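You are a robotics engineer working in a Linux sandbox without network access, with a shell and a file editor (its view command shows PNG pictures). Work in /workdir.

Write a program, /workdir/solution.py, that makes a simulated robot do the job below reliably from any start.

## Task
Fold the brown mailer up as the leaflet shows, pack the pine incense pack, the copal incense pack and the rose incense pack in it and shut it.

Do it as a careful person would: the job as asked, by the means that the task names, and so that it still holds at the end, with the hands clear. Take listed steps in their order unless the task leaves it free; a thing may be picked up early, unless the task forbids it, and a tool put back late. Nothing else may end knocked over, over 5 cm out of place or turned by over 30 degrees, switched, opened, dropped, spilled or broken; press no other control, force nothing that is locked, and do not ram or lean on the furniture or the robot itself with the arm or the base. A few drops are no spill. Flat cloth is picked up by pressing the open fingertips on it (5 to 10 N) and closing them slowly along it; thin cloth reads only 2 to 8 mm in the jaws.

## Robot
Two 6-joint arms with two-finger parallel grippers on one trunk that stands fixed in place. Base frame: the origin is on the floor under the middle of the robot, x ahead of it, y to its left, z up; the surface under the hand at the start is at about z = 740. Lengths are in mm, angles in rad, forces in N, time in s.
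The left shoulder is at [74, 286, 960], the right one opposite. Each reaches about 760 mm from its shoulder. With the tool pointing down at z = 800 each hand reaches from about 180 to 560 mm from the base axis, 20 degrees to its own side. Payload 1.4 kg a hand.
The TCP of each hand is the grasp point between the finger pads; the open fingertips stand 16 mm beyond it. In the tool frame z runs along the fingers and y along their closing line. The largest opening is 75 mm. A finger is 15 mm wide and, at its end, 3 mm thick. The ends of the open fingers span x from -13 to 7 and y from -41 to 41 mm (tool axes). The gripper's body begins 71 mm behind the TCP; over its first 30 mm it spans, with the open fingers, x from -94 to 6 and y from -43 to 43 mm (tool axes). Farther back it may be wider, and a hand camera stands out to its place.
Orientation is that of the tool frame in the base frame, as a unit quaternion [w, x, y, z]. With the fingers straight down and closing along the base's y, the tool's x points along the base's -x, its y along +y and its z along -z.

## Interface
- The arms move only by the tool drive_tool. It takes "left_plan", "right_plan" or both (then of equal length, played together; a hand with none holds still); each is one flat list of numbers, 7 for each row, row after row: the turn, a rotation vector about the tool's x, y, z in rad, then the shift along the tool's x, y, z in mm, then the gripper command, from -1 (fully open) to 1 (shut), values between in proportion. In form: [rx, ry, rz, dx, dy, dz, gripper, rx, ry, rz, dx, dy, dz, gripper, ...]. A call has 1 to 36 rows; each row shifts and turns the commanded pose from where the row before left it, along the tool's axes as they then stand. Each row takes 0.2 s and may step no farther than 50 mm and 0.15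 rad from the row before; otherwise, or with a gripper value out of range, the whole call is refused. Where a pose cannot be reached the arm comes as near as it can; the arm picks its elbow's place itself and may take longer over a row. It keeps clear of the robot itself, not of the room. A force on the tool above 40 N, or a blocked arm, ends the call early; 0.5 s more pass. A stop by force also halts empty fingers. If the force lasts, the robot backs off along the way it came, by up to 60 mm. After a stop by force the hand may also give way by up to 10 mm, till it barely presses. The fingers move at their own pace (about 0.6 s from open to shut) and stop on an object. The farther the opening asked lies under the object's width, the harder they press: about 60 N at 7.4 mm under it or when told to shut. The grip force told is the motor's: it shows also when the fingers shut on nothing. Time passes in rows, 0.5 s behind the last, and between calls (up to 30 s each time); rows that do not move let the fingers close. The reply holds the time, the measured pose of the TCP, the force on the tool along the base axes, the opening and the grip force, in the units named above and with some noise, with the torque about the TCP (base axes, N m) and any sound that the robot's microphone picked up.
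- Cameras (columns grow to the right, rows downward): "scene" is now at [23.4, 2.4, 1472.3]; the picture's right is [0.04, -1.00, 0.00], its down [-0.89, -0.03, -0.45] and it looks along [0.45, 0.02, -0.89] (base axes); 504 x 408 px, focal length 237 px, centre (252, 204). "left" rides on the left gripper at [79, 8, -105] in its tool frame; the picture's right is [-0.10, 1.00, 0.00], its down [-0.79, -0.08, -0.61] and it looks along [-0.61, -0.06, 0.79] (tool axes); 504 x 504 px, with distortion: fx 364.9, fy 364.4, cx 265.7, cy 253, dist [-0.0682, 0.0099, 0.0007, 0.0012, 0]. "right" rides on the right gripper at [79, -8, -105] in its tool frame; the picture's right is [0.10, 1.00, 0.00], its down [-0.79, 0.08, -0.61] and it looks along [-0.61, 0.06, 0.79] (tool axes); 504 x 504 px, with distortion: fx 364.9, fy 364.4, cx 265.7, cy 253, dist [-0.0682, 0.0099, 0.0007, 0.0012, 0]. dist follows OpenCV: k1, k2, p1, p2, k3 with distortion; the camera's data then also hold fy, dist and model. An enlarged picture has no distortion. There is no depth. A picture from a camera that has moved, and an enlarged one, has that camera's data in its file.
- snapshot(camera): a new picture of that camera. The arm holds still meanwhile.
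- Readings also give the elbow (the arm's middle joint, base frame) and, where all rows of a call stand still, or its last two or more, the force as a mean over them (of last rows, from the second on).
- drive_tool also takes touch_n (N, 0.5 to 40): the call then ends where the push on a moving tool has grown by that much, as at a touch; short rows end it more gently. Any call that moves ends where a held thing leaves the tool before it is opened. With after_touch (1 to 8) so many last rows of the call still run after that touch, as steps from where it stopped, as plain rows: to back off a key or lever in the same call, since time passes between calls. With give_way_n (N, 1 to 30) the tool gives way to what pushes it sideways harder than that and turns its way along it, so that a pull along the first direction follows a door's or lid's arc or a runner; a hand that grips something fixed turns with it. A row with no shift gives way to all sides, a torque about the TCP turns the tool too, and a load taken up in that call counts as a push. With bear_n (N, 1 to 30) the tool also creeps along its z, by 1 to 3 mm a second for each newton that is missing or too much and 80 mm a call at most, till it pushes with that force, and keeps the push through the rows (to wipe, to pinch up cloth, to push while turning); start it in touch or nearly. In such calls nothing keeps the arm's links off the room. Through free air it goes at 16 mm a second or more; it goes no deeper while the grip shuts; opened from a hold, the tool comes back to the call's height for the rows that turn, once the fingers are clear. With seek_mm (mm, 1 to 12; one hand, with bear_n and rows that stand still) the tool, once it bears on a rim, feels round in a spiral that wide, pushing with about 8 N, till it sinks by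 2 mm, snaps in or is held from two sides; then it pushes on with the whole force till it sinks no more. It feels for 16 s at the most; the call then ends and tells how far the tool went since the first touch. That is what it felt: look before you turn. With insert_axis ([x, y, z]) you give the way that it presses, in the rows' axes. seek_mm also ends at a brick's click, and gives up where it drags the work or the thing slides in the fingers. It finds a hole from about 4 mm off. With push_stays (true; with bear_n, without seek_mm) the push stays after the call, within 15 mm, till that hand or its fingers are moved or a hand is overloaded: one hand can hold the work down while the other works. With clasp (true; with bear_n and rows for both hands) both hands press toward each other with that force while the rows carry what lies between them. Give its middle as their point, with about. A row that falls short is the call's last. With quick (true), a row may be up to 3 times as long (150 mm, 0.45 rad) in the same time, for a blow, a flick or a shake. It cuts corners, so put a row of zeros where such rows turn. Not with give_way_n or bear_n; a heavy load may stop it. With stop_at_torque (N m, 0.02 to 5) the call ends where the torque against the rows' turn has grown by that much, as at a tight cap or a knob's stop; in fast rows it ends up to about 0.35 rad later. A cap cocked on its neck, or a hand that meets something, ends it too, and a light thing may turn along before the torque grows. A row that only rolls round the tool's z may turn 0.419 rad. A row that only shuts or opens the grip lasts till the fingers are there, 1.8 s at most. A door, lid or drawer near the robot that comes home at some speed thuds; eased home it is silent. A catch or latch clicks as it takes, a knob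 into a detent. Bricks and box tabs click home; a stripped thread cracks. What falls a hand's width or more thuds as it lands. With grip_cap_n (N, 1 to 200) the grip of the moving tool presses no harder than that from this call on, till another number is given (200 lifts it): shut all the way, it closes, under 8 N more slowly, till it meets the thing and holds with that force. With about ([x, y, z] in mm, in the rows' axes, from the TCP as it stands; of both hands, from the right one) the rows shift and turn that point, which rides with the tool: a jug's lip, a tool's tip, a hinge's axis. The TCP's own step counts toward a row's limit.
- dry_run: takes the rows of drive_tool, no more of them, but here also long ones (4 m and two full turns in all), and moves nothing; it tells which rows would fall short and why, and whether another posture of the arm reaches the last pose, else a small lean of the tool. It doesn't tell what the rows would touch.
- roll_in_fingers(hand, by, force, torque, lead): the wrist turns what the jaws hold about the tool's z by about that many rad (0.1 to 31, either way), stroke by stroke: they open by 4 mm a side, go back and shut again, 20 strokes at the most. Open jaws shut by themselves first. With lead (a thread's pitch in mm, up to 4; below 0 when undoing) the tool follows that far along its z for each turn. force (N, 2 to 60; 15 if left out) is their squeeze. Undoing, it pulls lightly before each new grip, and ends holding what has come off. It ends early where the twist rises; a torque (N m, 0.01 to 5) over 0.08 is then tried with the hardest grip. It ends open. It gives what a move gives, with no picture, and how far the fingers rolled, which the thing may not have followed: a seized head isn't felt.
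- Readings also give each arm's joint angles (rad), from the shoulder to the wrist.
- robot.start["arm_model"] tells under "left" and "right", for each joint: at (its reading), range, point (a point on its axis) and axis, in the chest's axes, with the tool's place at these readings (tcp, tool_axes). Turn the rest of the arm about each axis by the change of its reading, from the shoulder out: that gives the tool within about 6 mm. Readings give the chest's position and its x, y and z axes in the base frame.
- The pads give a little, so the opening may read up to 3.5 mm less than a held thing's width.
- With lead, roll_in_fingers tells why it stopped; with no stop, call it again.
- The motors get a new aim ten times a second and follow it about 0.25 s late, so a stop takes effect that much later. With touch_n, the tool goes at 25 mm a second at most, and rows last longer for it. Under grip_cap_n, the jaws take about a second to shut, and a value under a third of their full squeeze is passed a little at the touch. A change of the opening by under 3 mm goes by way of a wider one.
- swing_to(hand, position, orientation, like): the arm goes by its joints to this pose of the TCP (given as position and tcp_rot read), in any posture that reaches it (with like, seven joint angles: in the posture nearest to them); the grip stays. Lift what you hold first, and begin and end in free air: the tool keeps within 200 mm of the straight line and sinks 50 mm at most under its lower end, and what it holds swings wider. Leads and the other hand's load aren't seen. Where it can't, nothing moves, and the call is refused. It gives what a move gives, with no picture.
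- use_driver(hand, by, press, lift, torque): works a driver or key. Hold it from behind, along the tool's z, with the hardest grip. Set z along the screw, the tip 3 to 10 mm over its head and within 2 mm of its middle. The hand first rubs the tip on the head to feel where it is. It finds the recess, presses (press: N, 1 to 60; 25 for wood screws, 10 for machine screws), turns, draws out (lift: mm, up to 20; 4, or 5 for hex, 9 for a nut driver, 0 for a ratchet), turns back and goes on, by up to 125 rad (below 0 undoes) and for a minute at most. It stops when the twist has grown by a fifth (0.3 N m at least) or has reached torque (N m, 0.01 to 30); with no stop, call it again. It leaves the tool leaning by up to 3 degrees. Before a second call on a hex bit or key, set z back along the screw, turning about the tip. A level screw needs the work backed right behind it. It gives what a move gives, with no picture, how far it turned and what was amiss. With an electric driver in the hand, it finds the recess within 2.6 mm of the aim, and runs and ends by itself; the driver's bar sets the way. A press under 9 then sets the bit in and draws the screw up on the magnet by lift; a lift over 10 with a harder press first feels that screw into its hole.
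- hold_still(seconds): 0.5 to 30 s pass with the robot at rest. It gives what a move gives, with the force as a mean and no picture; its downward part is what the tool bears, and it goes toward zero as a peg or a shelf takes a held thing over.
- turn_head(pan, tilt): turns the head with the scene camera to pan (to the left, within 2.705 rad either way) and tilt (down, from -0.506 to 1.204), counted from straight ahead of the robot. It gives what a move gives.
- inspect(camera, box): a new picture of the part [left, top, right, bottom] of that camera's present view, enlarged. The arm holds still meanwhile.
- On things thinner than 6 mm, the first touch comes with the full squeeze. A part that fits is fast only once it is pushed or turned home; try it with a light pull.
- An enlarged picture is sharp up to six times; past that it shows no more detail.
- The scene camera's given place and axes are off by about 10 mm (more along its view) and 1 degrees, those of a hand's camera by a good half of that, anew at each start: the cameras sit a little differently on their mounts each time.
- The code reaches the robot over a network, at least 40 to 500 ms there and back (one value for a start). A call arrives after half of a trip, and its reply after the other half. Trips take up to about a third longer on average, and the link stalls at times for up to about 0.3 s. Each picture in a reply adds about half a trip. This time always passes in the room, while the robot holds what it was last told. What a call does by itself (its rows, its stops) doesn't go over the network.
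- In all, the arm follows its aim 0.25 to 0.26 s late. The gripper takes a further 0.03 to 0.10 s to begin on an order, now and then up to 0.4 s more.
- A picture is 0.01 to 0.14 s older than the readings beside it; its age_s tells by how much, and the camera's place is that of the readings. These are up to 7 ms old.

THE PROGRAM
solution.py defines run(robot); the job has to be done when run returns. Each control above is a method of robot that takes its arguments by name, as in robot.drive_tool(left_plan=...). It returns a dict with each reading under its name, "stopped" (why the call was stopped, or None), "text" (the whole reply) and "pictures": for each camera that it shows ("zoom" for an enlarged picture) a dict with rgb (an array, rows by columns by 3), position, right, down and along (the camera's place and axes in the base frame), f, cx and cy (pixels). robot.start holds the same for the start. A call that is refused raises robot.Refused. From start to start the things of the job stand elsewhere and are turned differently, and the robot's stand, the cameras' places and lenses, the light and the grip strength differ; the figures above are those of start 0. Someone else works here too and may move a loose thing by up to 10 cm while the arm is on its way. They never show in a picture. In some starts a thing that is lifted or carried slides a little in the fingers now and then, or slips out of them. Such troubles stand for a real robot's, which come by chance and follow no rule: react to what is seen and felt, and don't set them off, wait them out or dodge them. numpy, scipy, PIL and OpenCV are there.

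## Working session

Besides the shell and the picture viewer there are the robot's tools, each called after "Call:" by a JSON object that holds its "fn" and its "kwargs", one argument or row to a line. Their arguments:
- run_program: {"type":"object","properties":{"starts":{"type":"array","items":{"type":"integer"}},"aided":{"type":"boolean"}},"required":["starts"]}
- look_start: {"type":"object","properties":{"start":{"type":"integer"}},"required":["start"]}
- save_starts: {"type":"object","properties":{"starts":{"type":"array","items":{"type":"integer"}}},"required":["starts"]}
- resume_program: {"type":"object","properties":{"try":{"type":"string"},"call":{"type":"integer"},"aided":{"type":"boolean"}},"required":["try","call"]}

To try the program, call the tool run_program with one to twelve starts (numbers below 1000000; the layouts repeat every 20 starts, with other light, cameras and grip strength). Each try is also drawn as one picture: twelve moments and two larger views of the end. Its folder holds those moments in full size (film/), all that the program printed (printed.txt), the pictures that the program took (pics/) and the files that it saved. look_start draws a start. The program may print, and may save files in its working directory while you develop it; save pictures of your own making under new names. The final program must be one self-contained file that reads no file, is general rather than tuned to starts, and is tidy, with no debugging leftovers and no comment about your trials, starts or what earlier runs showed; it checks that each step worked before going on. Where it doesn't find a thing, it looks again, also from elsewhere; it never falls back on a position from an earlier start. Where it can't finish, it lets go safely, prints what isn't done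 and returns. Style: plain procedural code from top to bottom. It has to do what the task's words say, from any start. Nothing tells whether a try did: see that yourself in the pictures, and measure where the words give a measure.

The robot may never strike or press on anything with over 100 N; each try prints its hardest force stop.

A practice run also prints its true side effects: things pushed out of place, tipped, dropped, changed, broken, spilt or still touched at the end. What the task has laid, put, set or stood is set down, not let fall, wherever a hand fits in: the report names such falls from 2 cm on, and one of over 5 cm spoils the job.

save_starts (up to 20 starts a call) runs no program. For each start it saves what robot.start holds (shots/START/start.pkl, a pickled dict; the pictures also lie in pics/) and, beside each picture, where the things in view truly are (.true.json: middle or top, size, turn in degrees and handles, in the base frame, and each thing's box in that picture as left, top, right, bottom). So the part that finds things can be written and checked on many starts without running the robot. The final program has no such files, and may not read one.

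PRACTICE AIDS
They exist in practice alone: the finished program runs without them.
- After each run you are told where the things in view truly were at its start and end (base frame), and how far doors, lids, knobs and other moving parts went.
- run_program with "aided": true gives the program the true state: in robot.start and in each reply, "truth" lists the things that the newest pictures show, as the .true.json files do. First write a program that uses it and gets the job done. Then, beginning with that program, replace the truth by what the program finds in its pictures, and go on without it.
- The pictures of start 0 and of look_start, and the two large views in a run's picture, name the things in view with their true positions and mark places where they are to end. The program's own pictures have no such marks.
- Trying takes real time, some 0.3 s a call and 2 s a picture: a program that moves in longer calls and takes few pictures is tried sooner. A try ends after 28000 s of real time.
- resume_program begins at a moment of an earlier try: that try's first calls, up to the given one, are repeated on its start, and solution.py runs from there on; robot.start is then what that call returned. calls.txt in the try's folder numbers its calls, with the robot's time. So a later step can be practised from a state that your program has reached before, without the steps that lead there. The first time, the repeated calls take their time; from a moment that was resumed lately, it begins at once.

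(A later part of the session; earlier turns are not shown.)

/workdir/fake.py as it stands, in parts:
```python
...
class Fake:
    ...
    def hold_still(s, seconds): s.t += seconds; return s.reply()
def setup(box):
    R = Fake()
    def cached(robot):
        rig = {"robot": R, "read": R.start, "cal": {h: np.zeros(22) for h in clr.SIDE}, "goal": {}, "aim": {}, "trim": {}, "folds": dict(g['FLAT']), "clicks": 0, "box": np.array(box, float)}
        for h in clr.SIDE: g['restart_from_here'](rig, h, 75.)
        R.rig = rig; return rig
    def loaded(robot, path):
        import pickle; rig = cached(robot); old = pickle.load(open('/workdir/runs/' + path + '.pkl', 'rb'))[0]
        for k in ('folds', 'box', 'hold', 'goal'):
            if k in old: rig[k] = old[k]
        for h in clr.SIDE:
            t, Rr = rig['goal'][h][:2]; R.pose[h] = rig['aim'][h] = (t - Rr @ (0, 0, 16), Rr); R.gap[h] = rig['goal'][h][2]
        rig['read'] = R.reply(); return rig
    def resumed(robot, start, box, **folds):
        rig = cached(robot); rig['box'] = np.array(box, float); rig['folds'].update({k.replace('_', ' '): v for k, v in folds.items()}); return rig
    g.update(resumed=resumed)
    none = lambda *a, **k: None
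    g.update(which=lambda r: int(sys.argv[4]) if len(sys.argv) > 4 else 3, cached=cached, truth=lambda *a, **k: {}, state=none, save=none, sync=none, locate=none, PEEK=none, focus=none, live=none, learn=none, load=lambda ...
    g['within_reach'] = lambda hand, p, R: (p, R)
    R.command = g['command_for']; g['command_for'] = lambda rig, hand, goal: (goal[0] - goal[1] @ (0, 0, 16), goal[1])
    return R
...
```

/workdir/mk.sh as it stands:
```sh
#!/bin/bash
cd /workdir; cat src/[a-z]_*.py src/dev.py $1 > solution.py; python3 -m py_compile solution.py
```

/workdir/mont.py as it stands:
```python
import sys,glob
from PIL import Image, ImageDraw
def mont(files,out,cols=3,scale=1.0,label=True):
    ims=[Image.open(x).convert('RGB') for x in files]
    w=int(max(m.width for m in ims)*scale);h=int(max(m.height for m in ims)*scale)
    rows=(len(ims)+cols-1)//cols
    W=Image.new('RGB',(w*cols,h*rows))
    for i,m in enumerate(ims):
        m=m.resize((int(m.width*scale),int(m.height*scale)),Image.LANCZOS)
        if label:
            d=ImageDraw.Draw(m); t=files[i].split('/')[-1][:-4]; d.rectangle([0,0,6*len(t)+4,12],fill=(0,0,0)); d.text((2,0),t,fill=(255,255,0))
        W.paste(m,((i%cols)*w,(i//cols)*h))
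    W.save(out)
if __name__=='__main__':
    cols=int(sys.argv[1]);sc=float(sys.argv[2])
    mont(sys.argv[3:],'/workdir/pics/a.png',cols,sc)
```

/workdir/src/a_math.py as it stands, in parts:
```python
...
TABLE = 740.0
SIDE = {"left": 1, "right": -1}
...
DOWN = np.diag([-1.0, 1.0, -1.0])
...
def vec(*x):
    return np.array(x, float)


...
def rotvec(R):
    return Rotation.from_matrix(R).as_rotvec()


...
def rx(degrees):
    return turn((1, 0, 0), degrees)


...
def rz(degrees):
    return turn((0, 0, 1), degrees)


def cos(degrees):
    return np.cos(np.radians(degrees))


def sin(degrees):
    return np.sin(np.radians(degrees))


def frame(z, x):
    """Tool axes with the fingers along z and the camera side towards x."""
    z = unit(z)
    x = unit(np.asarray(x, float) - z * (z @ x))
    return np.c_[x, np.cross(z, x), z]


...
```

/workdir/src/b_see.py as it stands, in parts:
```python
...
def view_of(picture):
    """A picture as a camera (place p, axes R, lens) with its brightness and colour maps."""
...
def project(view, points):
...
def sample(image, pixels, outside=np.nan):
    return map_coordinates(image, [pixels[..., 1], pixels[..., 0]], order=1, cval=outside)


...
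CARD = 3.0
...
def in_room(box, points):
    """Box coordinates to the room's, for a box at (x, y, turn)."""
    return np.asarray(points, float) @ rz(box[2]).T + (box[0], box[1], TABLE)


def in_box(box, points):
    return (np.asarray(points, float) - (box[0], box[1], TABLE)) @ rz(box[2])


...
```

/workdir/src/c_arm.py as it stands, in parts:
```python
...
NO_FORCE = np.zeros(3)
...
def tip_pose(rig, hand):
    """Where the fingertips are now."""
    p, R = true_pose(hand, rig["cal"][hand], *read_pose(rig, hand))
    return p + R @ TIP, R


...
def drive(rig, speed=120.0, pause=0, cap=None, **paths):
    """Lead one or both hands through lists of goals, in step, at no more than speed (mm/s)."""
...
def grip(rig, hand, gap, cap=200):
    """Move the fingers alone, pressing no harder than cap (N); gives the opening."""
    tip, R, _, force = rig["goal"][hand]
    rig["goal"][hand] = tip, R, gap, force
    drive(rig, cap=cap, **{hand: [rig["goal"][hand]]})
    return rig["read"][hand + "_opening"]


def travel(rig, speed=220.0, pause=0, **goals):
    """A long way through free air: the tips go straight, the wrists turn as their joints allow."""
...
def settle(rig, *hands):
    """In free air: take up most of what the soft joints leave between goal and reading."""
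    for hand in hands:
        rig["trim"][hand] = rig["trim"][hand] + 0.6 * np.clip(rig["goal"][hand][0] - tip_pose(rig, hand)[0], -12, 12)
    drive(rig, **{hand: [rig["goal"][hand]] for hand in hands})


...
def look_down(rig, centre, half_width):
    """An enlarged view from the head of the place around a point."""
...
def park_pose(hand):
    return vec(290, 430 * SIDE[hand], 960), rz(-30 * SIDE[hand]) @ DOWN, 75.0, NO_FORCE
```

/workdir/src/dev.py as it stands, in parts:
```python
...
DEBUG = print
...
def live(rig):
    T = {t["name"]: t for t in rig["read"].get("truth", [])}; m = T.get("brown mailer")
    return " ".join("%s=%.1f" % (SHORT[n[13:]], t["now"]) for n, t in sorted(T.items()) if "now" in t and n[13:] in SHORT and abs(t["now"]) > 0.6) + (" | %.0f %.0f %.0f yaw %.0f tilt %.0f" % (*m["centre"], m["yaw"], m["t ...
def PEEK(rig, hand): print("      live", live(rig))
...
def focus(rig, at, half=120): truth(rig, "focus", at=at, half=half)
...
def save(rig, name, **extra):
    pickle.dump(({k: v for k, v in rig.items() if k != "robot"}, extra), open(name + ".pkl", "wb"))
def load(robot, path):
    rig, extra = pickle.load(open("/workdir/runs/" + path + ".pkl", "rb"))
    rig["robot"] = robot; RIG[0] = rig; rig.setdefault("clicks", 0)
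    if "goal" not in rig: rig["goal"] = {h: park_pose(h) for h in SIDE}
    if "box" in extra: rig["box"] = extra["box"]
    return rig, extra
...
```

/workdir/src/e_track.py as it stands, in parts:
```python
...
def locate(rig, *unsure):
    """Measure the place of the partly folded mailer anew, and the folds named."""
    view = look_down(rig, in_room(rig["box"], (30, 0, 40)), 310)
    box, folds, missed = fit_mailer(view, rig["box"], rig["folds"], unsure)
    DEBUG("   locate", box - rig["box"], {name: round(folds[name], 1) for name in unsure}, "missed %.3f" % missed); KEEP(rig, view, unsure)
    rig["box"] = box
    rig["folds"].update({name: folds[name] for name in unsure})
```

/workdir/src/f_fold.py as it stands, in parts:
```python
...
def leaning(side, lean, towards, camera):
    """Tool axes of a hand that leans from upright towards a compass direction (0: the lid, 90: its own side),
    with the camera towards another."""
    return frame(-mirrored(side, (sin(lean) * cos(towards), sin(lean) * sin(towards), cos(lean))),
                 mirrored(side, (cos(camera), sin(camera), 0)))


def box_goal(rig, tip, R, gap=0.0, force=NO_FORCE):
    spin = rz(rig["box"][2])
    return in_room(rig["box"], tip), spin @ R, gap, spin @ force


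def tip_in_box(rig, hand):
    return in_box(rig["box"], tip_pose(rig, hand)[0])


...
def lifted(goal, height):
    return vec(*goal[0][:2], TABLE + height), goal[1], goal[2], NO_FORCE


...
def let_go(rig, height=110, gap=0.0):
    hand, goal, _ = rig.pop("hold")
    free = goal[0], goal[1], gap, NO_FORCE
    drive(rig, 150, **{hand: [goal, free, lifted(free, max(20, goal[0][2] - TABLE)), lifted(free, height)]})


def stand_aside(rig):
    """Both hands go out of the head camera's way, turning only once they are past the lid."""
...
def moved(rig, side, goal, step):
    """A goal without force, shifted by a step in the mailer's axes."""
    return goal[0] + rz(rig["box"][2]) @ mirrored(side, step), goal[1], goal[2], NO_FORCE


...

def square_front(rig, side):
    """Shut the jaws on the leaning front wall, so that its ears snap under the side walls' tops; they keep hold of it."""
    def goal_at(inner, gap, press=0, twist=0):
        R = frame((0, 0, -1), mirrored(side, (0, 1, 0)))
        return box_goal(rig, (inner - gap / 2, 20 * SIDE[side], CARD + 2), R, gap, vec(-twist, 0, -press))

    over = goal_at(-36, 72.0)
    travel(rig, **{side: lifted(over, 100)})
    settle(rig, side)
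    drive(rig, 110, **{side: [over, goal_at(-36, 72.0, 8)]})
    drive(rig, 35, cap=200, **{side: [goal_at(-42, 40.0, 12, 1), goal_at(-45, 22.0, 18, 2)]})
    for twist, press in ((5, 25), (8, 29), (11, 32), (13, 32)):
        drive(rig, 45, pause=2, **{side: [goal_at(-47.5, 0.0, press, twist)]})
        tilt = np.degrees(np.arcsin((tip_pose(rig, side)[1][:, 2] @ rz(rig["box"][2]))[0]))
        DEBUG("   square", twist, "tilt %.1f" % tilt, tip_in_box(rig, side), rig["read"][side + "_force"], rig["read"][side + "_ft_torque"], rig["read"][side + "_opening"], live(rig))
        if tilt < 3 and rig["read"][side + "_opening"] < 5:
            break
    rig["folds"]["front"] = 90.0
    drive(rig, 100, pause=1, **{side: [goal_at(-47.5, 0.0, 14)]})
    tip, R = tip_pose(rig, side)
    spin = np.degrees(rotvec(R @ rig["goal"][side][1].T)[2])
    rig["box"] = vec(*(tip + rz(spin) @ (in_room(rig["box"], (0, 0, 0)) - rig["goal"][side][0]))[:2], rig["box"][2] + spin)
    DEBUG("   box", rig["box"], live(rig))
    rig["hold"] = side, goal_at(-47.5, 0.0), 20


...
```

View /workdir/pics/a.png

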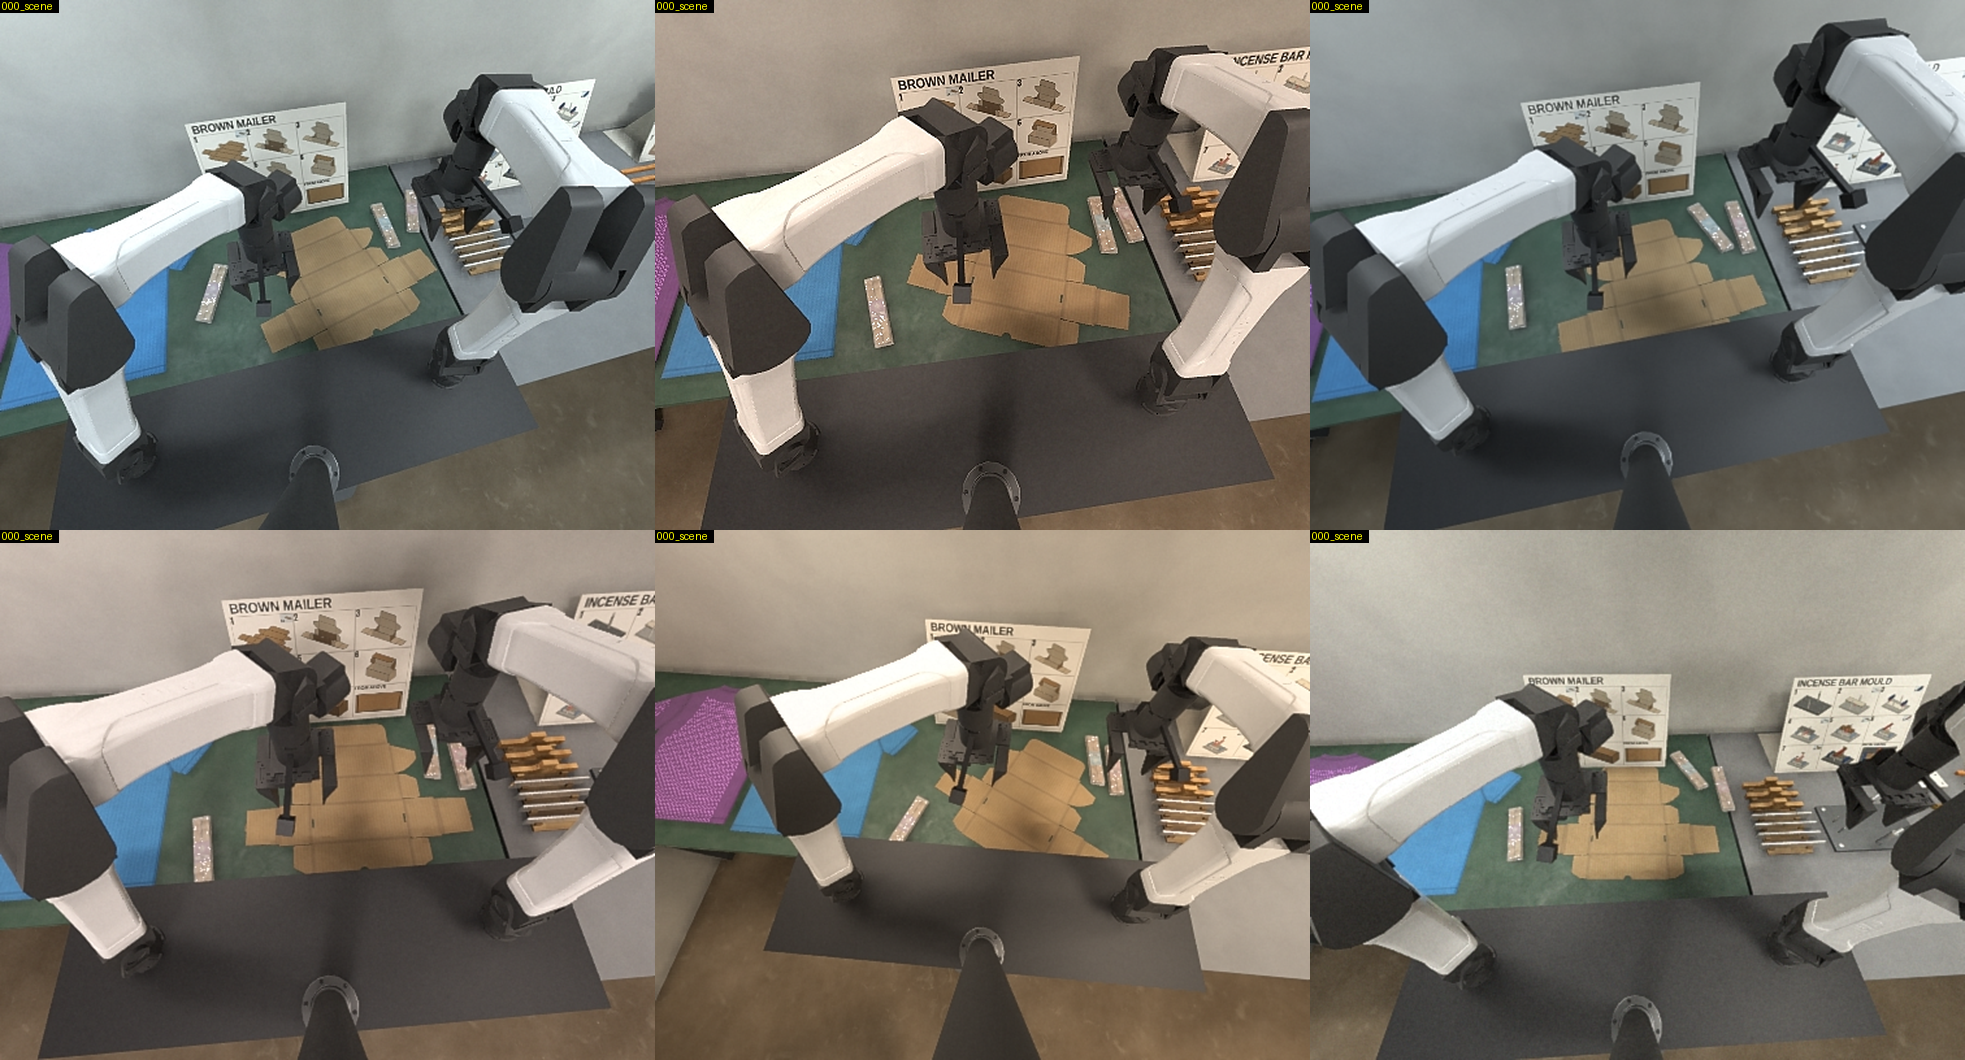

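```bash
cd /workdir && python3 - <<'EOF'
s=open('src/f_fold.py').read()
i=s.index('def square_front(')
s=s[:i]+'''def front_grip(rig, inner=-47.5, gap=0.0, force=NO_FORCE):
    """Upright jaws astride the front wall, the inner fingertip on the floor."""
    return box_goal(rig, (inner - gap / 2, -20, CARD + 2), frame((0, 0, -1), (0, -1, 0)), gap, vec(*force))


def keep_front(rig, hand):
    """The hand has the front wall in its jaws: it tells where the mailer is and holds it from now on."""
    drive(rig, 100, pause=1, **{hand: [front_grip(rig, force=(0, 0, -14))]})
    tip, R = tip_pose(rig, hand)
    spin = np.degrees(rotvec(R @ rig["goal"][hand][1].T)[2])
    rig["box"] = vec(*(tip + rz(spin) @ (in_room(rig["box"], (0, 0, 0)) - rig["goal"][hand][0]))[:2], rig["box"][2] + spin)
    DEBUG("   box", rig["box"], rig["read"][hand + "_opening"], live(rig))
    rig["hold"] = hand, front_grip(rig), 20


def square_front(rig):
    """Shut the jaws on the leaning front wall, so that its ears snap under the side walls' tops."""
    over = front_grip(rig, -36, 72.0)
    travel(rig, right=lifted(over, 100))
    settle(rig, "right")
    drive(rig, 110, right=[over, front_grip(rig, -36, 72.0, (0, 0, -8))])
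    drive(rig, 35, cap=200, right=[front_grip(rig, -42, 40.0, (-1, 0, -12)), front_grip(rig, -45, 22.0, (-2, 0, -18))])
    for twist, press in ((5, 25), (8, 29), (11, 32), (13, 32)):
        drive(rig, 45, pause=2, right=[front_grip(rig, force=(-twist, 0, -press))])
        tilt = np.degrees(np.arcsin((tip_pose(rig, "right")[1][:, 2] @ rz(rig["box"][2]))[0]))
        DEBUG("   square", twist, "tilt %.1f" % tilt, tip_in_box(rig, "right"), rig["read"]["right_opening"], live(rig))
        if tilt < 3 and rig["read"]["right_opening"] < 5:
            break
    rig["folds"]["front"] = 90.0
    keep_front(rig, "right")


def take_front(rig, hand):
    over = front_grip(rig, -33.5, 28.0)
    travel(rig, **{hand: lifted(over, 105)})
    settle(rig, hand)
    drive(rig, 130, **{hand: [lifted(over, 12)]})
    grip(rig, hand, 0.0)
    keep_front(rig, hand)


def carry(rig, target):
    """Carry the tray by its front wall to a place (x, y, turn)."""
    hand, start = rig["hold"][0], rig["box"]
    way = [lifted(front_grip({"box": start + (target - start) * share}), CARD + 9) for share in np.linspace(0, 1, 7)]
    drive(rig, 110, **{hand: way})
    settle(rig, hand)
    rig["box"] = np.array(target, float)
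    keep_front(rig, hand)


def square_back(rig):
    """With the lid to the right, push the back wall upright until its ears snap under the side walls' tops."""
    def pusher(u, force=0):
        return box_goal(rig, (u, 5, 67), leaning("right", 82, 4, 260), 0.0, vec(-force, 0, 0))

    start = 62 + 67 / np.tan(np.radians(rig["folds"]["back"] - 6))
    outside = moved(rig, "left", pusher(start), (0, 0, 0))
    travel(rig, right=moved(rig, "left", pusher(start + 95), (0, 0, 70)))
    drive(rig, 160, right=[pusher(start + 20)])
    settle(rig, "right")
    drive(rig, 70, right=[pusher(start), pusher(68, 4)], left=[front_grip(rig, force=(0, 0, -28))])
    for force in (8, 13, 18, 22, 26, 30):
        drive(rig, 70, pause=1, right=[pusher(54, force)], left=[front_grip(rig, force=(0.2 * force, 0, -28))])
        width = (tip_in_box(rig, "right") - tip_in_box(rig, "left"))[0]
        DEBUG("   square", force, "width %.1f" % width, tip_in_box(rig, "right"), rig["read"]["right_force"], tip_in_box(rig, "left"), rig["read"]["left_force"], live(rig))
        if width < 102:
            break
    rig["folds"]["back"] = 90.0
    drive(rig, 160, right=[pusher(56), pusher(100), moved(rig, "left", pusher(130), (0, 0, 70))],
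          left=[front_grip(rig, force=(0, 0, -14))])
'''
open('src/f_fold.py','w').write(s)
EOF
cat > e.py <<'EOF'
def main(robot):
    rig, _ = load(robot, "056_start3/sq"); rig["read"] = robot.hold_still(seconds=0.5)
    def check(tag, *unsure):
        stand_aside(rig); locate(rig, *unsure); print(tag, "%.0fs" % rig["read"]["time"], end=" "); rig["read"] = robot.hold_still(seconds=0.5); PEEK(rig, 0)
        save(rig, tag)
    focus(rig, (0, 0, 40), 130)
    take_front(rig, "right")
    carry(rig, vec(360, 30, -90))
    let_go(rig, gap=26.0)
    travel(rig, right=(vec(340,-250,920), rx(40)@DOWN, 0., NO_FORCE))
    take_front(rig, "left")
    square_back(rig)
    let_go(rig, gap=26.0)
    travel(rig, **{hand: park_pose(hand) for hand in SIDE}); locate(rig, "back", "lid")
    rig["read"] = robot.hold_still(seconds=0.5); PEEK(rig, 0); save(rig, "sq")
    look_down(rig, vec(420,-280,740), 200); look_down(rig, vec(380,300,740), 200)
EOF
./mk.sh e.py; python3 - <<'EOF'
from ps import *
R=rz(90)@leaning('right',83,94,167); print(R.round(2)); print(leaning("right", 82, 4, 260).round(2)); print(leaning("right", 82, 4, 77).round(2))
EOF
```

```text
[[-0.1 -0.1 -1. ]
 [-1.  -0.   0.1]
 [-0.   1.  -0.1]]
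[[ 0.1  0.1 -1. ]
 [ 1.   0.   0.1]
 [ 0.  -1.  -0.1]]
[[-0.1 -0.1 -1. ]
 [-1.  -0.   0.1]
 [-0.   1.  -0.1]]
```

```bash
cd /workdir && sed -i 's/leaning("right", 82, 4, 260)/leaning("right", 82, 4, 77)/; /outside = moved(rig, "left", pusher(start), (0, 0, 0))/d' src/f_fold.py && ./mk.sh e.py && sed -i 's/    none = lambda \*a, \*\*k: None/    none = lambda *a, **k: None; g.update(look_down=none)/' fake.py && python3 fake.py
```

```text
  ?? grip:597 take_front:1177 main:1330 | rpanel -1 finger45/front @0/1
  ?? keep_front:1147 take_front:1178 main:1330 | rpanel -1 finger45/front @2/4
  ?? carry:1185 main:1331 | rpanel -1 finger45/front @1/15
  ?? carry:1186 main:1331 | rpanel 3 finger59/left inner @0/1
  ?? keep_front:1147 carry:1188 main:1331 | rpanel -1 finger45/front @2/4
  ?? let_go:894 main:1332 | rpanel -1 finger45/front @0/8
  ?? travel:609 main:1333 | rpanel -2 rail/tuck @3/9
  ?? grip:597 take_front:1177 main:1334 | lpanel -1 finger59/front @0/1
  ?? keep_front:1147 take_front:1178 main:1334 | lpanel -1 finger59/front @0/4
  ?? travel:609 square_back:1197 main:1335 | lpanel -1 finger45/front @0/6
  ?? square_back:1198 main:1335 | lpanel -1 finger45/front @0/4
  ?? square_back:1199 main:1335 | lpanel -1 finger45/front @0/1
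  ?? square_back:1200 main:1335 | lpanel -1 finger45/front @0/6
  ?? square_back:1202 main:1335 | lpanel -1 finger66/front @0/3
  ?? square_back:1208 main:1335 | lpanel -1 finger66/front @0/7
  ?? let_go:894 main:1336 | lpanel -1 finger66/front @0/8
fake ok, 43 s, 23 calls
```

```bash
cd /workdir && python3 - <<'EOF'
s=open('e.py').read()
s=s.replace('''    let_go(rig, gap=26.0)
    travel(rig, right=(vec(340,-250,920), rx(40)@DOWN, 0., NO_FORCE))''','''    let_go(rig, 250, gap=26.0)
    travel(rig, right=(vec(360,-170,990), rx(20)@DOWN, 0., NO_FORCE))''')
open('e.py','w').write(s)
EOF
./mk.sh e.py; python3 fake.py | grep -v '/front'
```

```text
  ?? carry:1186 main:1331 | rpanel 3 finger59/left inner @0/1
  ?? travel:609 main:1333 | rreach -20 J4 @0/6
fake ok, 44 s, 23 calls
```

Call:
{"fn": "resume_program", "kwargs": {
  "try": "056_start3",
  "call": 200,
  "aided": true
}}

```text
start 3: the program ran to its end; ended at 377 s after 31 calls; force stops 0; side effects: none; picture: runs/057_start3/film.png
truly, at the start (base frame, mm): brown mailer middle [362.0, -10.0, 741.0], turned -93.0 degrees; pine incense pack middle [450.0, 313.0, 748.0], turned -72.0 degrees; brown mailer inside top [366.0, -10.0, 743.0], turned -93.0 degrees; copal incense pack middle [530.0, -226.0, 748.0], turned -79.0 degrees; rose incense pack middle [392.0, -311.0, 748.0], turned -89.0 degrees; brown mailer right inner wall middle [352.0, -236.0, 741.0], turned to -0.0 degrees (shut 90.0, open 0.0); brown mailer right wall top middle [353.0, -198.0, 741.0], turned to -0.0 degrees (shut 90.0, open 0.0); brown mailer right outer wall middle [355.0, -159.0, 741.0], turned to -0.0 degrees (shut 90.0, open 0.0); brown mailer right back ear middle [437.0, -145.0, 741.0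], turned to 0.0 degrees (shut 90.0, open 0.0); brown mailer right front ear middle [275.0, -137.0, 741.0], turned to -0.0 degrees (shut 90.0, open 0.0); brown mailer right lid wing middle [519.0, -145.0, 741.0], turned to 0.0 degrees (shut 90.0, open 0.0); mould wall middle [377.0, -455.0, 763.0], turned -90.0 degrees; blue t-shirt middle [489.0, 640.0, 742.0], its own corners (two of the hem, then the upper outer ends) [[229.0, 822.0, 742.0], [229.0, 458.0, 743.0], [616.0, 365.0, 743.0], [616.0, 915.0, 743.0]], the middle of its top edge [713.0, 640.0, 742.0], 100% lying open; mould wall middle [346.0, -455.0, 763.0], turned -90.0 degrees; mould wall middle [408.0, -455.0, 763.0], turned -90.0 degrees; mould wall middle [315.0, -455.0, 763.0], turned -90.0 degrees
truly, at the end (base frame, mm): brown mailer middle [352.0, 33.0, 741.0], turned 180.0 degrees; pine incense pack middle [450.0, 313.0, 748.0], turned -72.0 degrees; brown mailer inside top [352.0, 29.0, 743.0], turned 180.0 degrees; copal incense pack middle [530.0, -226.0, 748.0], turned -79.0 degrees; rose incense pack middle [392.0, -311.0, 748.0], turned -89.0 degrees; mould wall middle [315.0, -455.0, 763.0], turned -90.0 degrees; mould wall middle [346.0, -455.0, 763.0], turned -90.0 degrees; mould wall middle [377.0, -455.0, 763.0], turned -90.0 degrees; mould wall middle [408.0, -455.0, 763.0], turned -90.0 degrees; rammer middle [446.0, -455.0, 771.0], turned -90.0 degrees; parts rack middle [420.0, -455.0, 749.0], turned -90.0 degrees; rammer middle [486.0, -455.0, 771.0], turned -90.0 degrees; rammer middle [526.0, -455.0, 771.0], turned -90.0 degrees; blue t-shirt middle [489.0, 640.0, 742.0], its own corners (two of the hem, then the upper outer ends) [[229.0, 822.0, 742.0], [229.0, 458.0, 743.0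], [616.0, 365.0, 743.0], [616.0, 915.0, 743.0]], the middle of its top edge [713.0, 640.0, 742.0], 100% lying open; brown mailer front wall middle [352.0, 80.0, 777.0], turned to 91.0 degrees (shut 90.0, open 0.0); brown mailer tuck flap middle [351.0, -11.0, 936.0], turned to -1.0 degrees (shut 90.0, open 0.0)
truly, parts that move: brown mailer right inner wall turns from 90 (shut) to 0 (open) degrees: -0 at the start, -0 to 102.2 on the way, 102.2 at the end; brown mailer right wall top turns from 90 (shut) to 0 (open) degrees: -0 at the start, -0 to 77.8 on the way, 77.1 at the end; brown mailer right outer wall turns from 90 (shut) to 0 (open) degrees: -0 at the start, -0 to 89.8 on the way, 89.7 at the end; brown mailer right back ear turns from 90 (shut) to 0 (open) degrees: 0 at the start, 0 to 89.4 on the way, 89.4 at the end; brown mailer right front ear turns from 90 (shut) to 0 (open) degrees: -0 at the start, -0 to 89.4 on the way, 89.4 at the end; brown mailer right lid wing turns from 90 (shut) to 0 (open) degrees: 0 at the start, 0 to 0 on the way, -0 at the end; brown mailer left lid wing turns from 90 (shut) to 0 (open) degrees: -8.2 at the start, -15.2 to -8.1 on the way, -8.3 at the end; brown mailer left wall top turns from 90 (shut) to 0 (open) degrees: 85 at the start, 80.8 to 85 on the way, 80.8 at the end
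focus | Lw=-8.3 Lt=81.3 Rt=77.2 | 361 -4 741 yaw -91 tilt 0
   box [371.   -0.1  -0.2] 2.2 B=76.4 F=90.4 Lfe=89.4 Li=98.0 Lo=89.6 Lt=81.3 Rbe=89.4 Rfe=89.4 Ri=102.1 Ro=89.7 Rt=77.2 | 363 -4 742 yaw -91 tilt 0
   box [363.3  32.4 -89.8] 2.2 B=76.3 F=90.5 Lfe=89.4 Li=98.1 Lo=89.7 Lt=81.3 Rbe=89.4 Rfe=89.4 Ri=102.1 Ro=89.7 Rt=77.1 | 351 34 741 yaw 180 tilt 0
   box [364.4  33.1 -89.6] 2.2 B=76.3 F=90.4 Lfe=89.4 Li=98.1 Lo=89.7 Rbe=89.4 Rfe=89.4 Ri=102.1 Ro=89.7 Rt=77.1 TUCK=-1.0 | 352 32 741 yaw 180 tilt 0
   square 8 width 108.0 [60.2  4.9 72.7] [-1.6, -13.0, 3.3] [-47.8 -21.7   9.1] [-3.4, 4.3, 30.2] B=76.9 F=91.1 Lbe=89.3 Lw=-8.3 Rbe=89.4 Rfe=89.4 Ri=102.2 Ro=89.7 Rt=77.1 TUCK=-1.0 | 352 32 743 yaw 180 tilt 2
   square 13 width 106.1 [58.2  4.8 74.3] [-1.2, -15.6, 4.0] [-48.  -21.7   9.3] [-3.4, 5.7, 30.0] B=77.4 F=91.1 Lbe=89.6 Lw=-8.3 Rbe=89.4 Rfe=89.4 Ri=102.2 Ro=89.7 Rt=77.1 TUCK=-1.0 | 352 32 744 yaw 180 tilt 3
   square 18 width 90.0 [42.1  4.4 74.5] [0.0, -10.1, 2.9] [-47.9 -21.1  10.5] [-1.0, 4.5, 31.5] B=91.1 F=91.1 Lbe=89.4 Li=98.6 Lt=80.8 Rbe=89.4 Rfe=89.4 Ri=102.2 Ro=89.7 Rt=77.1 | 352 33 744 yaw 180 tilt 3
   locate [-2.8  1.1  0.1] {'back': np.float64(91.4), 'lid': np.float64(-1.4)} missed 0.000
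      live F=91.0 Rfe=89.4 | 352 33 741 yaw 180 tilt 0
```

```bash
cd /workdir
grep -n hold_still runs/057_start3/calls.txt | tail -1; tail -3 runs/057_start3/calls.txt; ls runs/057_start3/pics; python3 mont.py 3 1.3 $(ls runs/057_start3/pics/*zoom.png | tail -3)
```

```text
229:229 377.0 s hold_still
229 377.0 s hold_still
230 377.1 s inspect
231 377.2 s inspect
246_zoom.json
246_zoom.png
274_zoom.json
274_zoom.png
276_zoom.json
276_zoom.png
277_zoom.json
277_zoom.png
```

View /workdir/pics/a.png

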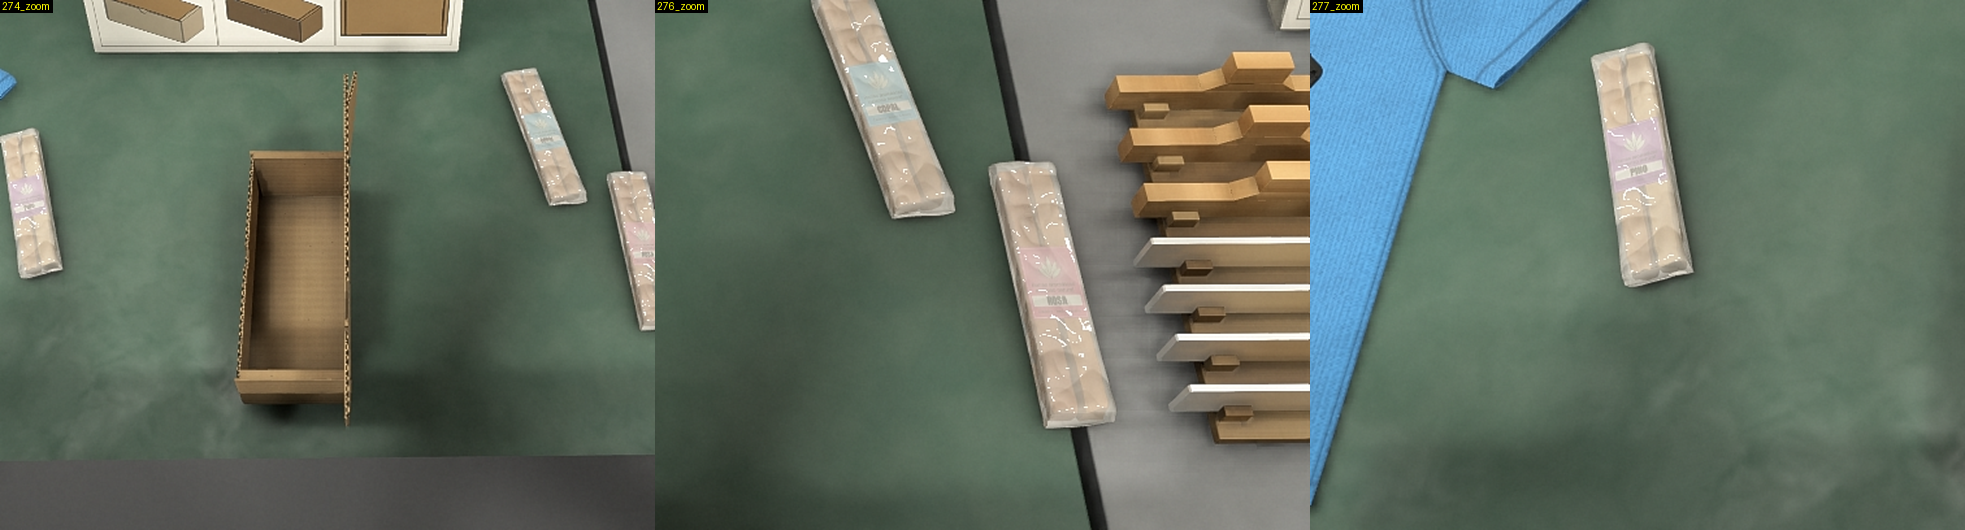

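```bash
cd /workdir && cat > pk.py <<'EOF'
import json,glob,numpy as np,sys,time
from PIL import Image
exec(open('src/a_math.py').read()); exec(open('src/b_see.py').read())
def loadpic(f):
    d=json.load(open(f[:-4]+'.json')); d['rgb']=np.array(Image.open(f).convert('RGB')); return d
def packs_true(s):
    T={}
    for c in ['scene','left','right']:
        for t in json.load(open(f'shots/{s}/pics/000_{c}.true.json'))['things']: T[t['name']]=t
    return T
if __name__=='__main__':
    names=set()
    for s in range(20): names|=set(n for n in packs_true(s) if 'mailer' not in n)
    print(names)
    print(json.load(open('runs/031_start17/pics/003_zoom.json')))
    for s in (1,2,3,7,12,17):
        v=view_of(loadpic(f'runs/031_start{s}/pics/002_scene.png')); T=packs_true(s)
        soft=np.log(cv2.GaussianBlur(v['rgb'].astype(np.float32),(0,0),1.0)+4); gr=soft[...,1]-(soft[...,0]+soft[...,2])/2
        g=np.median(soft[gr>np.percentile(gr,96)],0)
        def at(p): 
            c=np.array([sample(soft[...,k],project(v,np.array([p],float)))[0] for k in range(3)])-g; return np.round([c[1],c[0]-c[1],c[0]-c[2]],2)
        o=[]
        for n in ('pine','copal','rose'):
            t=T[n+' incense pack']; a=rz(t['yaw']+90)[:,0]; o+=[at(t['centre']+a*50),at(t['centre'])]
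        print(s,np.exp(g).round(),*o,'card',at(T['brown mailer']['centre']))
EOF
python3 pk.py
```

```text
{'pine incense pack', 'rammer', 'parts rack', 'rose incense pack', 'blue t-shirt', 'copal incense pack', 'mould wall'}
{'position': [26.3, -19.1, 1474.5], 'right': [-0.2546, -0.9671, 0.0], 'down': [-0.8395, 0.221, -0.4964], 'along': [0.48, -0.1264, -0.8681], 'f': 629.6, 'cx': 227.0, 'cy': 186.0, 'age_s': 0.131}
1 [77. 96. 79.] [0.61 0.3  0.11] [0.69 0.28 0.18] [0.63 0.17 0.03] [0.6  0.31 0.25] [0.47 0.29 0.2 ] [0.53 0.33 0.28] card [0.34 0.4  0.55]
2 [ 90. 101.  80.] [0.55 0.27 0.22] [0.64 0.23 0.09] [0.52 0.28 0.23] [0.56 0.17 0.06] [0.52 0.29 0.26] [0.59 0.29 0.17] card [0.2  0.38 0.56]
3 [80. 99. 83.] [0.34 0.24 0.21] [0.36 0.24 0.12] [0.11 0.15 0.11] [0.04 0.12 0.05] [0.09 0.24 0.13] [0.15 0.25 0.13] card [0.44 0.38 0.53]
7 [ 83. 102.  85.] [0.66 0.28 0.12] [0.7  0.27 0.17] [0.35 0.23 0.14] [0.26 0.23 0.16] [0.49 0.3  0.25] [0.42 0.32 0.25] card [0.45 0.38 0.51]
12 [67. 89. 80.] [0.62 0.29 0.23] [0.69 0.29 0.14] [0.56 0.32 0.28] [0.66 0.2  0.07] [0.6  0.31 0.25] [0.49 0.34 0.23] card [0.15 0.41 0.57]
17 [74. 98. 88.] [0.56 0.29 0.25] [0.5  0.28 0.15] [0.12 0.14 0.11] [0.07 0.06 0.  ] [0.16 0.25 0.14] [0.22 0.26 0.13] card [0.43 0.4  0.55]
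```

```bash
cd /workdir && cat > src/g_packsee.py <<'EOF'


# ---------------------------------------------------------------- finding the packs
# A pack's place is (x, y, turn of its length).

PACK = vec(172, 36, 16)


def ramp(value, low, high):
    return np.clip((value - low) / (high - low), 0, 1)


def pack_map(view):
    """How much each pixel looks like a pack: lighter and a little warmer than the green table."""
    soft = np.log(cv2.GaussianBlur(view["rgb"].astype(np.float32), (0, 0), 1.0) + 4)
    green = soft[..., 1] - (soft[..., 0] + soft[..., 2]) / 2
    green[soft[..., 1] < 3.6] = 0
    r, g, b = np.moveaxis(soft - np.median(soft[green > np.percentile(green, 94)], 0), -1, 0)
    return ramp(g, 0.1, 0.3) * ramp(r - g, 0.04, 0.14) * ramp(r - b, 0.46, 0.36) * (0.4 + 0.6 * ramp(r - b, 0.06, 0.15))


def pack_pattern(along, across):
    """Weights for points about a pack's middle: its body counts for it, a band round it against it."""
    body = ramp(abs(along), 88, 84) * ramp(abs(across), 20, 16)
    band = ramp(abs(along), 104, 100) * ramp(abs(across), 30, 26) - body
    return body / body.sum() - band / band.sum()


def fit_pack(view, likeness, place, height=PACK[2] / 2):
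    """The place near a guess where a pack matches the picture best, and how well it does."""
    along, across = np.meshgrid(np.arange(-104, 105, 2.0), np.arange(-30, 31, 2.0))
    pattern, local = pack_pattern(along, across), np.stack([along, across, np.full(along.shape, height)], -1)

    def match(place):
        return (sample(likeness, project(view, in_room(place, local)), 0.3) * pattern).sum()

    for scale in (3, 1.5, 0.7, 0.3):
        for step in (np.r_[rz(place[2])[:2, 0], 0], np.r_[rz(place[2])[:2, 1], 0], vec(0, 0, 0.7)):
            place = max((place + step * scale * move for move in (0, -1, 1, -2, 2)), key=match)
    return place, match(place)


def packs_in(view, least=0.42):
    """The packs that lie on the table in a picture, with how well each matches, the best first."""
    xs, ys, likeness = np.arange(120, 760, 4.0), np.arange(-660, 660, 4.0), pack_map(view)
    grid = np.stack(np.broadcast_arrays(xs[None], ys[:, None], TABLE + PACK[2] / 2), -1)
    plan = sample(likeness, project(view, grid), 0.3).astype(np.float32)
    x, y = np.meshgrid(*[np.arange(-108, 109, 4.0)] * 2)
    turns = np.arange(-90, 90, 5.0)
    matches = np.array([cv2.filter2D(plan, -1, pack_pattern(x * cos(a) + y * sin(a), y * cos(a) - x * sin(a)).astype(np.float32))
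                        for a in turns])
    found = []
    while matches.max() > 0.8 * least and len(found) < 6:
        k, row, column = np.unravel_index(matches.argmax(), matches.shape)
        found.append(fit_pack(view, likeness, vec(xs[column], ys[row], turns[k])))
        matches[:, (abs(in_box(found[-1][0], grid)[..., :2]) < (110, 27)).all(-1)] = 0
    return [(place, match) for place, match in found if match > least]
EOF
cat > pk2.py <<'EOF'
from pk import *
exec(open('src/g_packsee.py').read())
np.set_printoptions(precision=1,suppress=True,linewidth=200)
def test(f,s):
    v=view_of(loadpic(f)); T=packs_true(s); t0=time.time(); P=packs_in(v,0.25); o=''
    for p,m in P:
        n,t=min(((n,t) for n,t in T.items() if 'pack' in n),key=lambda a:np.hypot(*(p[:2]-a[1]['centre'][:2])))
        d=p-(*t['centre'][:2],t['yaw']+90); d[2]=(d[2]+90)%180-90
        o+=' | %s %.2f %s'%(n[:4],m,d.round()) if abs(d[:2]).max()<40 else ' | ?? %.2f %s'%(m,p.round())
    print(f[5:],'%.1fs'%(time.time()-t0),o)
if __name__=='__main__':
  for s in (1,2,3,4,5,6,7,9,12,13,14,17):
    for n in ('002_scene','003_zoom'): test(f'runs/031_start{s}/pics/{n}.png',s)
  for n in (274,276,277): test(f'runs/057_start3/pics/{n}_zoom.png',3)
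EOF
python3 pk2.py
```

```text
031_start1/pics/002_scene.png 0.2s  | rose 0.67 [28. -9. -1.] | pine 0.62 [24. 13.  1.] | ?? 0.59 [638.   9. -90.] | ?? 0.54 [ 524. -164.    7.] | ?? 0.48 [639. 215. -89.] | ?? 0.45 [698. 375.  23.]
031_start1/pics/003_zoom.png 0.2s  | ?? 0.57 [641.   9. -90.] | pine 0.57 [34. 11.  2.] | ?? 0.56 [ 522. -163.    6.] | ?? 0.50 [640. 214. -89.] | ?? 0.52 [709. -68.  -6.] | ?? 0.43 [734.  -3. -91.]
031_start2/pics/002_scene.png 0.2s  | rose 0.83 [-14.   4.   0.] | copa 0.74 [-15.   4.  -0.] | pine 0.65 [ 3. -4. -1.] | ?? 0.56 [ 587. -129.  -91.] | ?? 0.47 [592.  65. -91.] | ?? 0.47 [656. 204.  14.]
031_start2/pics/003_zoom.png 0.2s  | rose 0.79 [-15.   4.   0.] | copa 0.68 [-15.   6.  -1.] | ?? 0.53 [ 591. -129.  -91.] | ?? 0.44 [595. 120. -90.] | ?? 0.43 [592. -26. -91.] | rose 0.39 [ -0.  32. -29.]
031_start3/pics/002_scene.png 0.2s  | rose 0.68 [ 9. 23.  1.] | ?? 0.64 [660. -35. -90.] | pine 0.66 [ 2. 19.  1.] | copa 0.65 [ 6. 24.  1.] | ?? 0.37 [ 727. -115.   -8.] | ?? 0.30 [725.  28.  -2.]
031_start3/pics/003_zoom.png 0.2s  | rose 0.71 [ 8. 27.  1.] | copa 0.69 [ 5. 26.  1.] | ?? 0.61 [664. -35. -90.] | pine 0.63 [ 0. 15. -1.] | ?? 0.48 [662.  66. -90.] | ?? 0.39 [752. -49. -90.]
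031_start4/pics/002_scene.png 0.2s  | copa 0.66 [ 5. 14.  0.] | ?? 0.65 [656. -46. -88.] | rose 0.64 [ 6. 15. -1.] | pine 0.63 [-1.  1.  0.] | ?? 0.39 [ 726. -123.   -7.] | ?? 0.46 [702. 292.  20.]
031_start4/pics/003_zoom.png 0.2s  | rose 0.75 [ 7. 15. -1.] | copa 0.74 [ 4. 14.  0.] | ?? 0.61 [658. -44. -88.] | pine 0.62 [-0. -1.  3.] | ?? 0.49 [704. 291.  20.] | ?? 0.50 [649. 150. -87.]
031_start5/pics/002_scene.png 0.2s  | rose 0.81 [-5. -1. -1.] | pine 0.66 [  0. -11.  -1.] | copa 0.63 [-6. -2. -0.] | ?? 0.55 [648. -30. -90.] | ?? 0.39 [707. 305.  20.]
031_start5/pics/003_zoom.png 0.2s  | pine 0.80 [  0. -11.  -1.] | copa 0.69 [-7. -2.  0.] | ?? 0.57 [651. -30. -90.] | ?? 0.40 [ 718. -108.   -7.] | ?? 0.49 [650. 165. -89.] | ?? 0.36 [718.  38.   1.]
031_start6/pics/002_scene.png 0.2s  | rose 0.75 [ 30. -17.   1.] | pine 0.62 [10. -5.  1.] | ?? 0.60 [681.  21. -86.] | copa 0.58 [ 26. -14.   1.] | ?? 0.41 [755. -55.  -4.] | ?? 0.44 [718. 376.  24.]
031_start6/pics/003_zoom.png 0.2s  | rose 0.75 [ 31. -17.   1.] | copa 0.62 [ 27. -13.   1.] | ?? 0.61 [684.  20. -86.] | ?? 0.46 [761. -54.  -3.] | ?? 0.48 [677. 122. -86.] | ?? 0.50 [670. 221. -86.]
031_start7/pics/002_scene.png 0.2s  | rose 0.66 [22. -9. -0.] | ?? 0.63 [672. -55. -92.] | pine 0.59 [29.  2. -1.] | copa 0.56 [28. -7. -1.] | ?? 0.27 [762.  -8. -90.] | ?? 0.30 [739.  14.  -1.]
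031_start7/pics/003_zoom.png 0.2s  | rose 0.67 [22. -6. -2.] | ?? 0.63 [676. -53.  86.] | copa 0.54 [26. -6.  1.] | ?? 0.37 [750.  14.  -3.] | ?? 0.29 [757. 156.  -2.] | ?? 0.48 [682.  49.  86.]
031_start9/pics/002_scene.png 0.2s  | rose 0.76 [-11.   0.   2.] | pine 0.69 [-7.  5.  0.] | copa 0.64 [-13.   3.   1.] | ?? 0.56 [ 590. -166.  -89.] | ?? 0.37 [127. 516.  80.] | ?? 0.47 [587. -63. -89.]
031_start9/pics/003_zoom.png 0.2s  | rose 0.77 [-12.   0.   2.] | copa 0.67 [-14.   5.   1.] | ?? 0.55 [ 592. -167.  -89.] | ?? 0.57 [ 679. -192.  -92.] | ?? 0.50 [644. 170.  13.] | ?? 0.47 [589. -67. -88.]
031_start12/pics/002_scene.png 0.2s  | pine 0.78 [-20. -14.  -0.] | rose 0.70 [-14. -16.   1.] | copa 0.61 [-16. -12.   1.] | ?? 0.56 [ 579. -196.  -91.] | ?? 0.47 [582.   1. -90.] | ?? 0.47 [646. 138.  12.]
031_start12/pics/003_zoom.png 0.2s  | rose 0.87 [-15. -16.   1.] | copa 0.72 [-16. -14.   1.] | ?? 0.51 [584.  57. -90.] | ?? 0.53 [ 582. -195.  -90.] | ?? 0.49 [583. -60. -91.] | ?? 0.43 [647. 136.  11.]
031_start13/pics/002_scene.png 0.2s  | rose 0.71 [ -3. -22.  -1.] | pine 0.67 [-12. -13.  -0.] | copa 0.57 [ -3. -19.   1.] | ?? 0.55 [ 650. -245.  -89.] | ?? 0.37 [699.  89.   9.] | ?? 0.42 [663.  31.  68.]
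031_start13/pics/003_zoom.png 0.2s  | rose 0.68 [ -4. -23.  -1.] | copa 0.59 [ -5. -18.   2.] | ?? 0.54 [ 650. -245.  -90.] | ?? 0.45 [643. -48. -87.] | ?? 0.49 [703.  88.   9.] | ?? 0.43 [664.  30.  67.]
031_start14/pics/002_scene.png 0.2s  | rose 0.83 [ -2. -10.   1.] | copa 0.70 [-4. -9.  1.] | pine 0.64 [-10. -18.   0.] | ?? 0.51 [595. -65. -87.] | ?? 0.47 [ 608. -564.  -28.] | ?? 0.45 [583. 127. -86.]
031_start14/pics/003_zoom.png 0.2s  | rose 0.74 [-2. -5. -0.] | copa 0.72 [-4. -8.  1.] | ?? 0.54 [598. -65. -87.] | ?? 0.52 [636. 270.  20.] | ?? 0.50 [585. 131. -86.] | pine 0.49 [ -8. -22.   4.]
031_start17/pics/002_scene.png 0.2s  | pine 0.72 [13. 11. -0.] | copa 0.71 [-4. 22. -0.] | rose 0.69 [-9. 26. -1.] | ?? 0.61 [ 652. -172.  -92.] | ?? 0.46 [723. 154.  12.] | ?? 0.46 [657.  20. -91.]
031_start17/pics/003_zoom.png 0.2s  | rose 0.77 [-9. 27. -1.] | copa 0.74 [-4. 23. -0.] | ?? 0.58 [ 655. -171.  -91.] | ?? 0.48 [660.  67. -91.] | ?? 0.48 [658. -41. -91.] | ?? 0.38 [ 723. -112.   -4.]
057_start3/pics/274_zoom.png 0.2s  | pine 0.75 [ 1. 18.  1.] | copa 0.70 [ 5. 25.  2.] | rose 0.60 [ 9. 28. -0.] | ?? 0.56 [664. -34. -90.] | ?? 0.47 [664. 218. -90.] | ?? 0.44 [664.  74. -90.]
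057_start3/pics/276_zoom.png 0.2s  | rose 0.74 [ 8. 24.  1.] | copa 0.67 [ 2. 24.  2.] | ?? 0.31 [ 468. -262.  -89.] | ?? 0.25 [ 447. -251.   48.]
057_start3/pics/277_zoom.png 0.2s  | pine 0.81 [ 4. 20.  1.] | ?? 0.30 [358. 300.  19.] | ?? 0.27 [549. 363.  16.]
```

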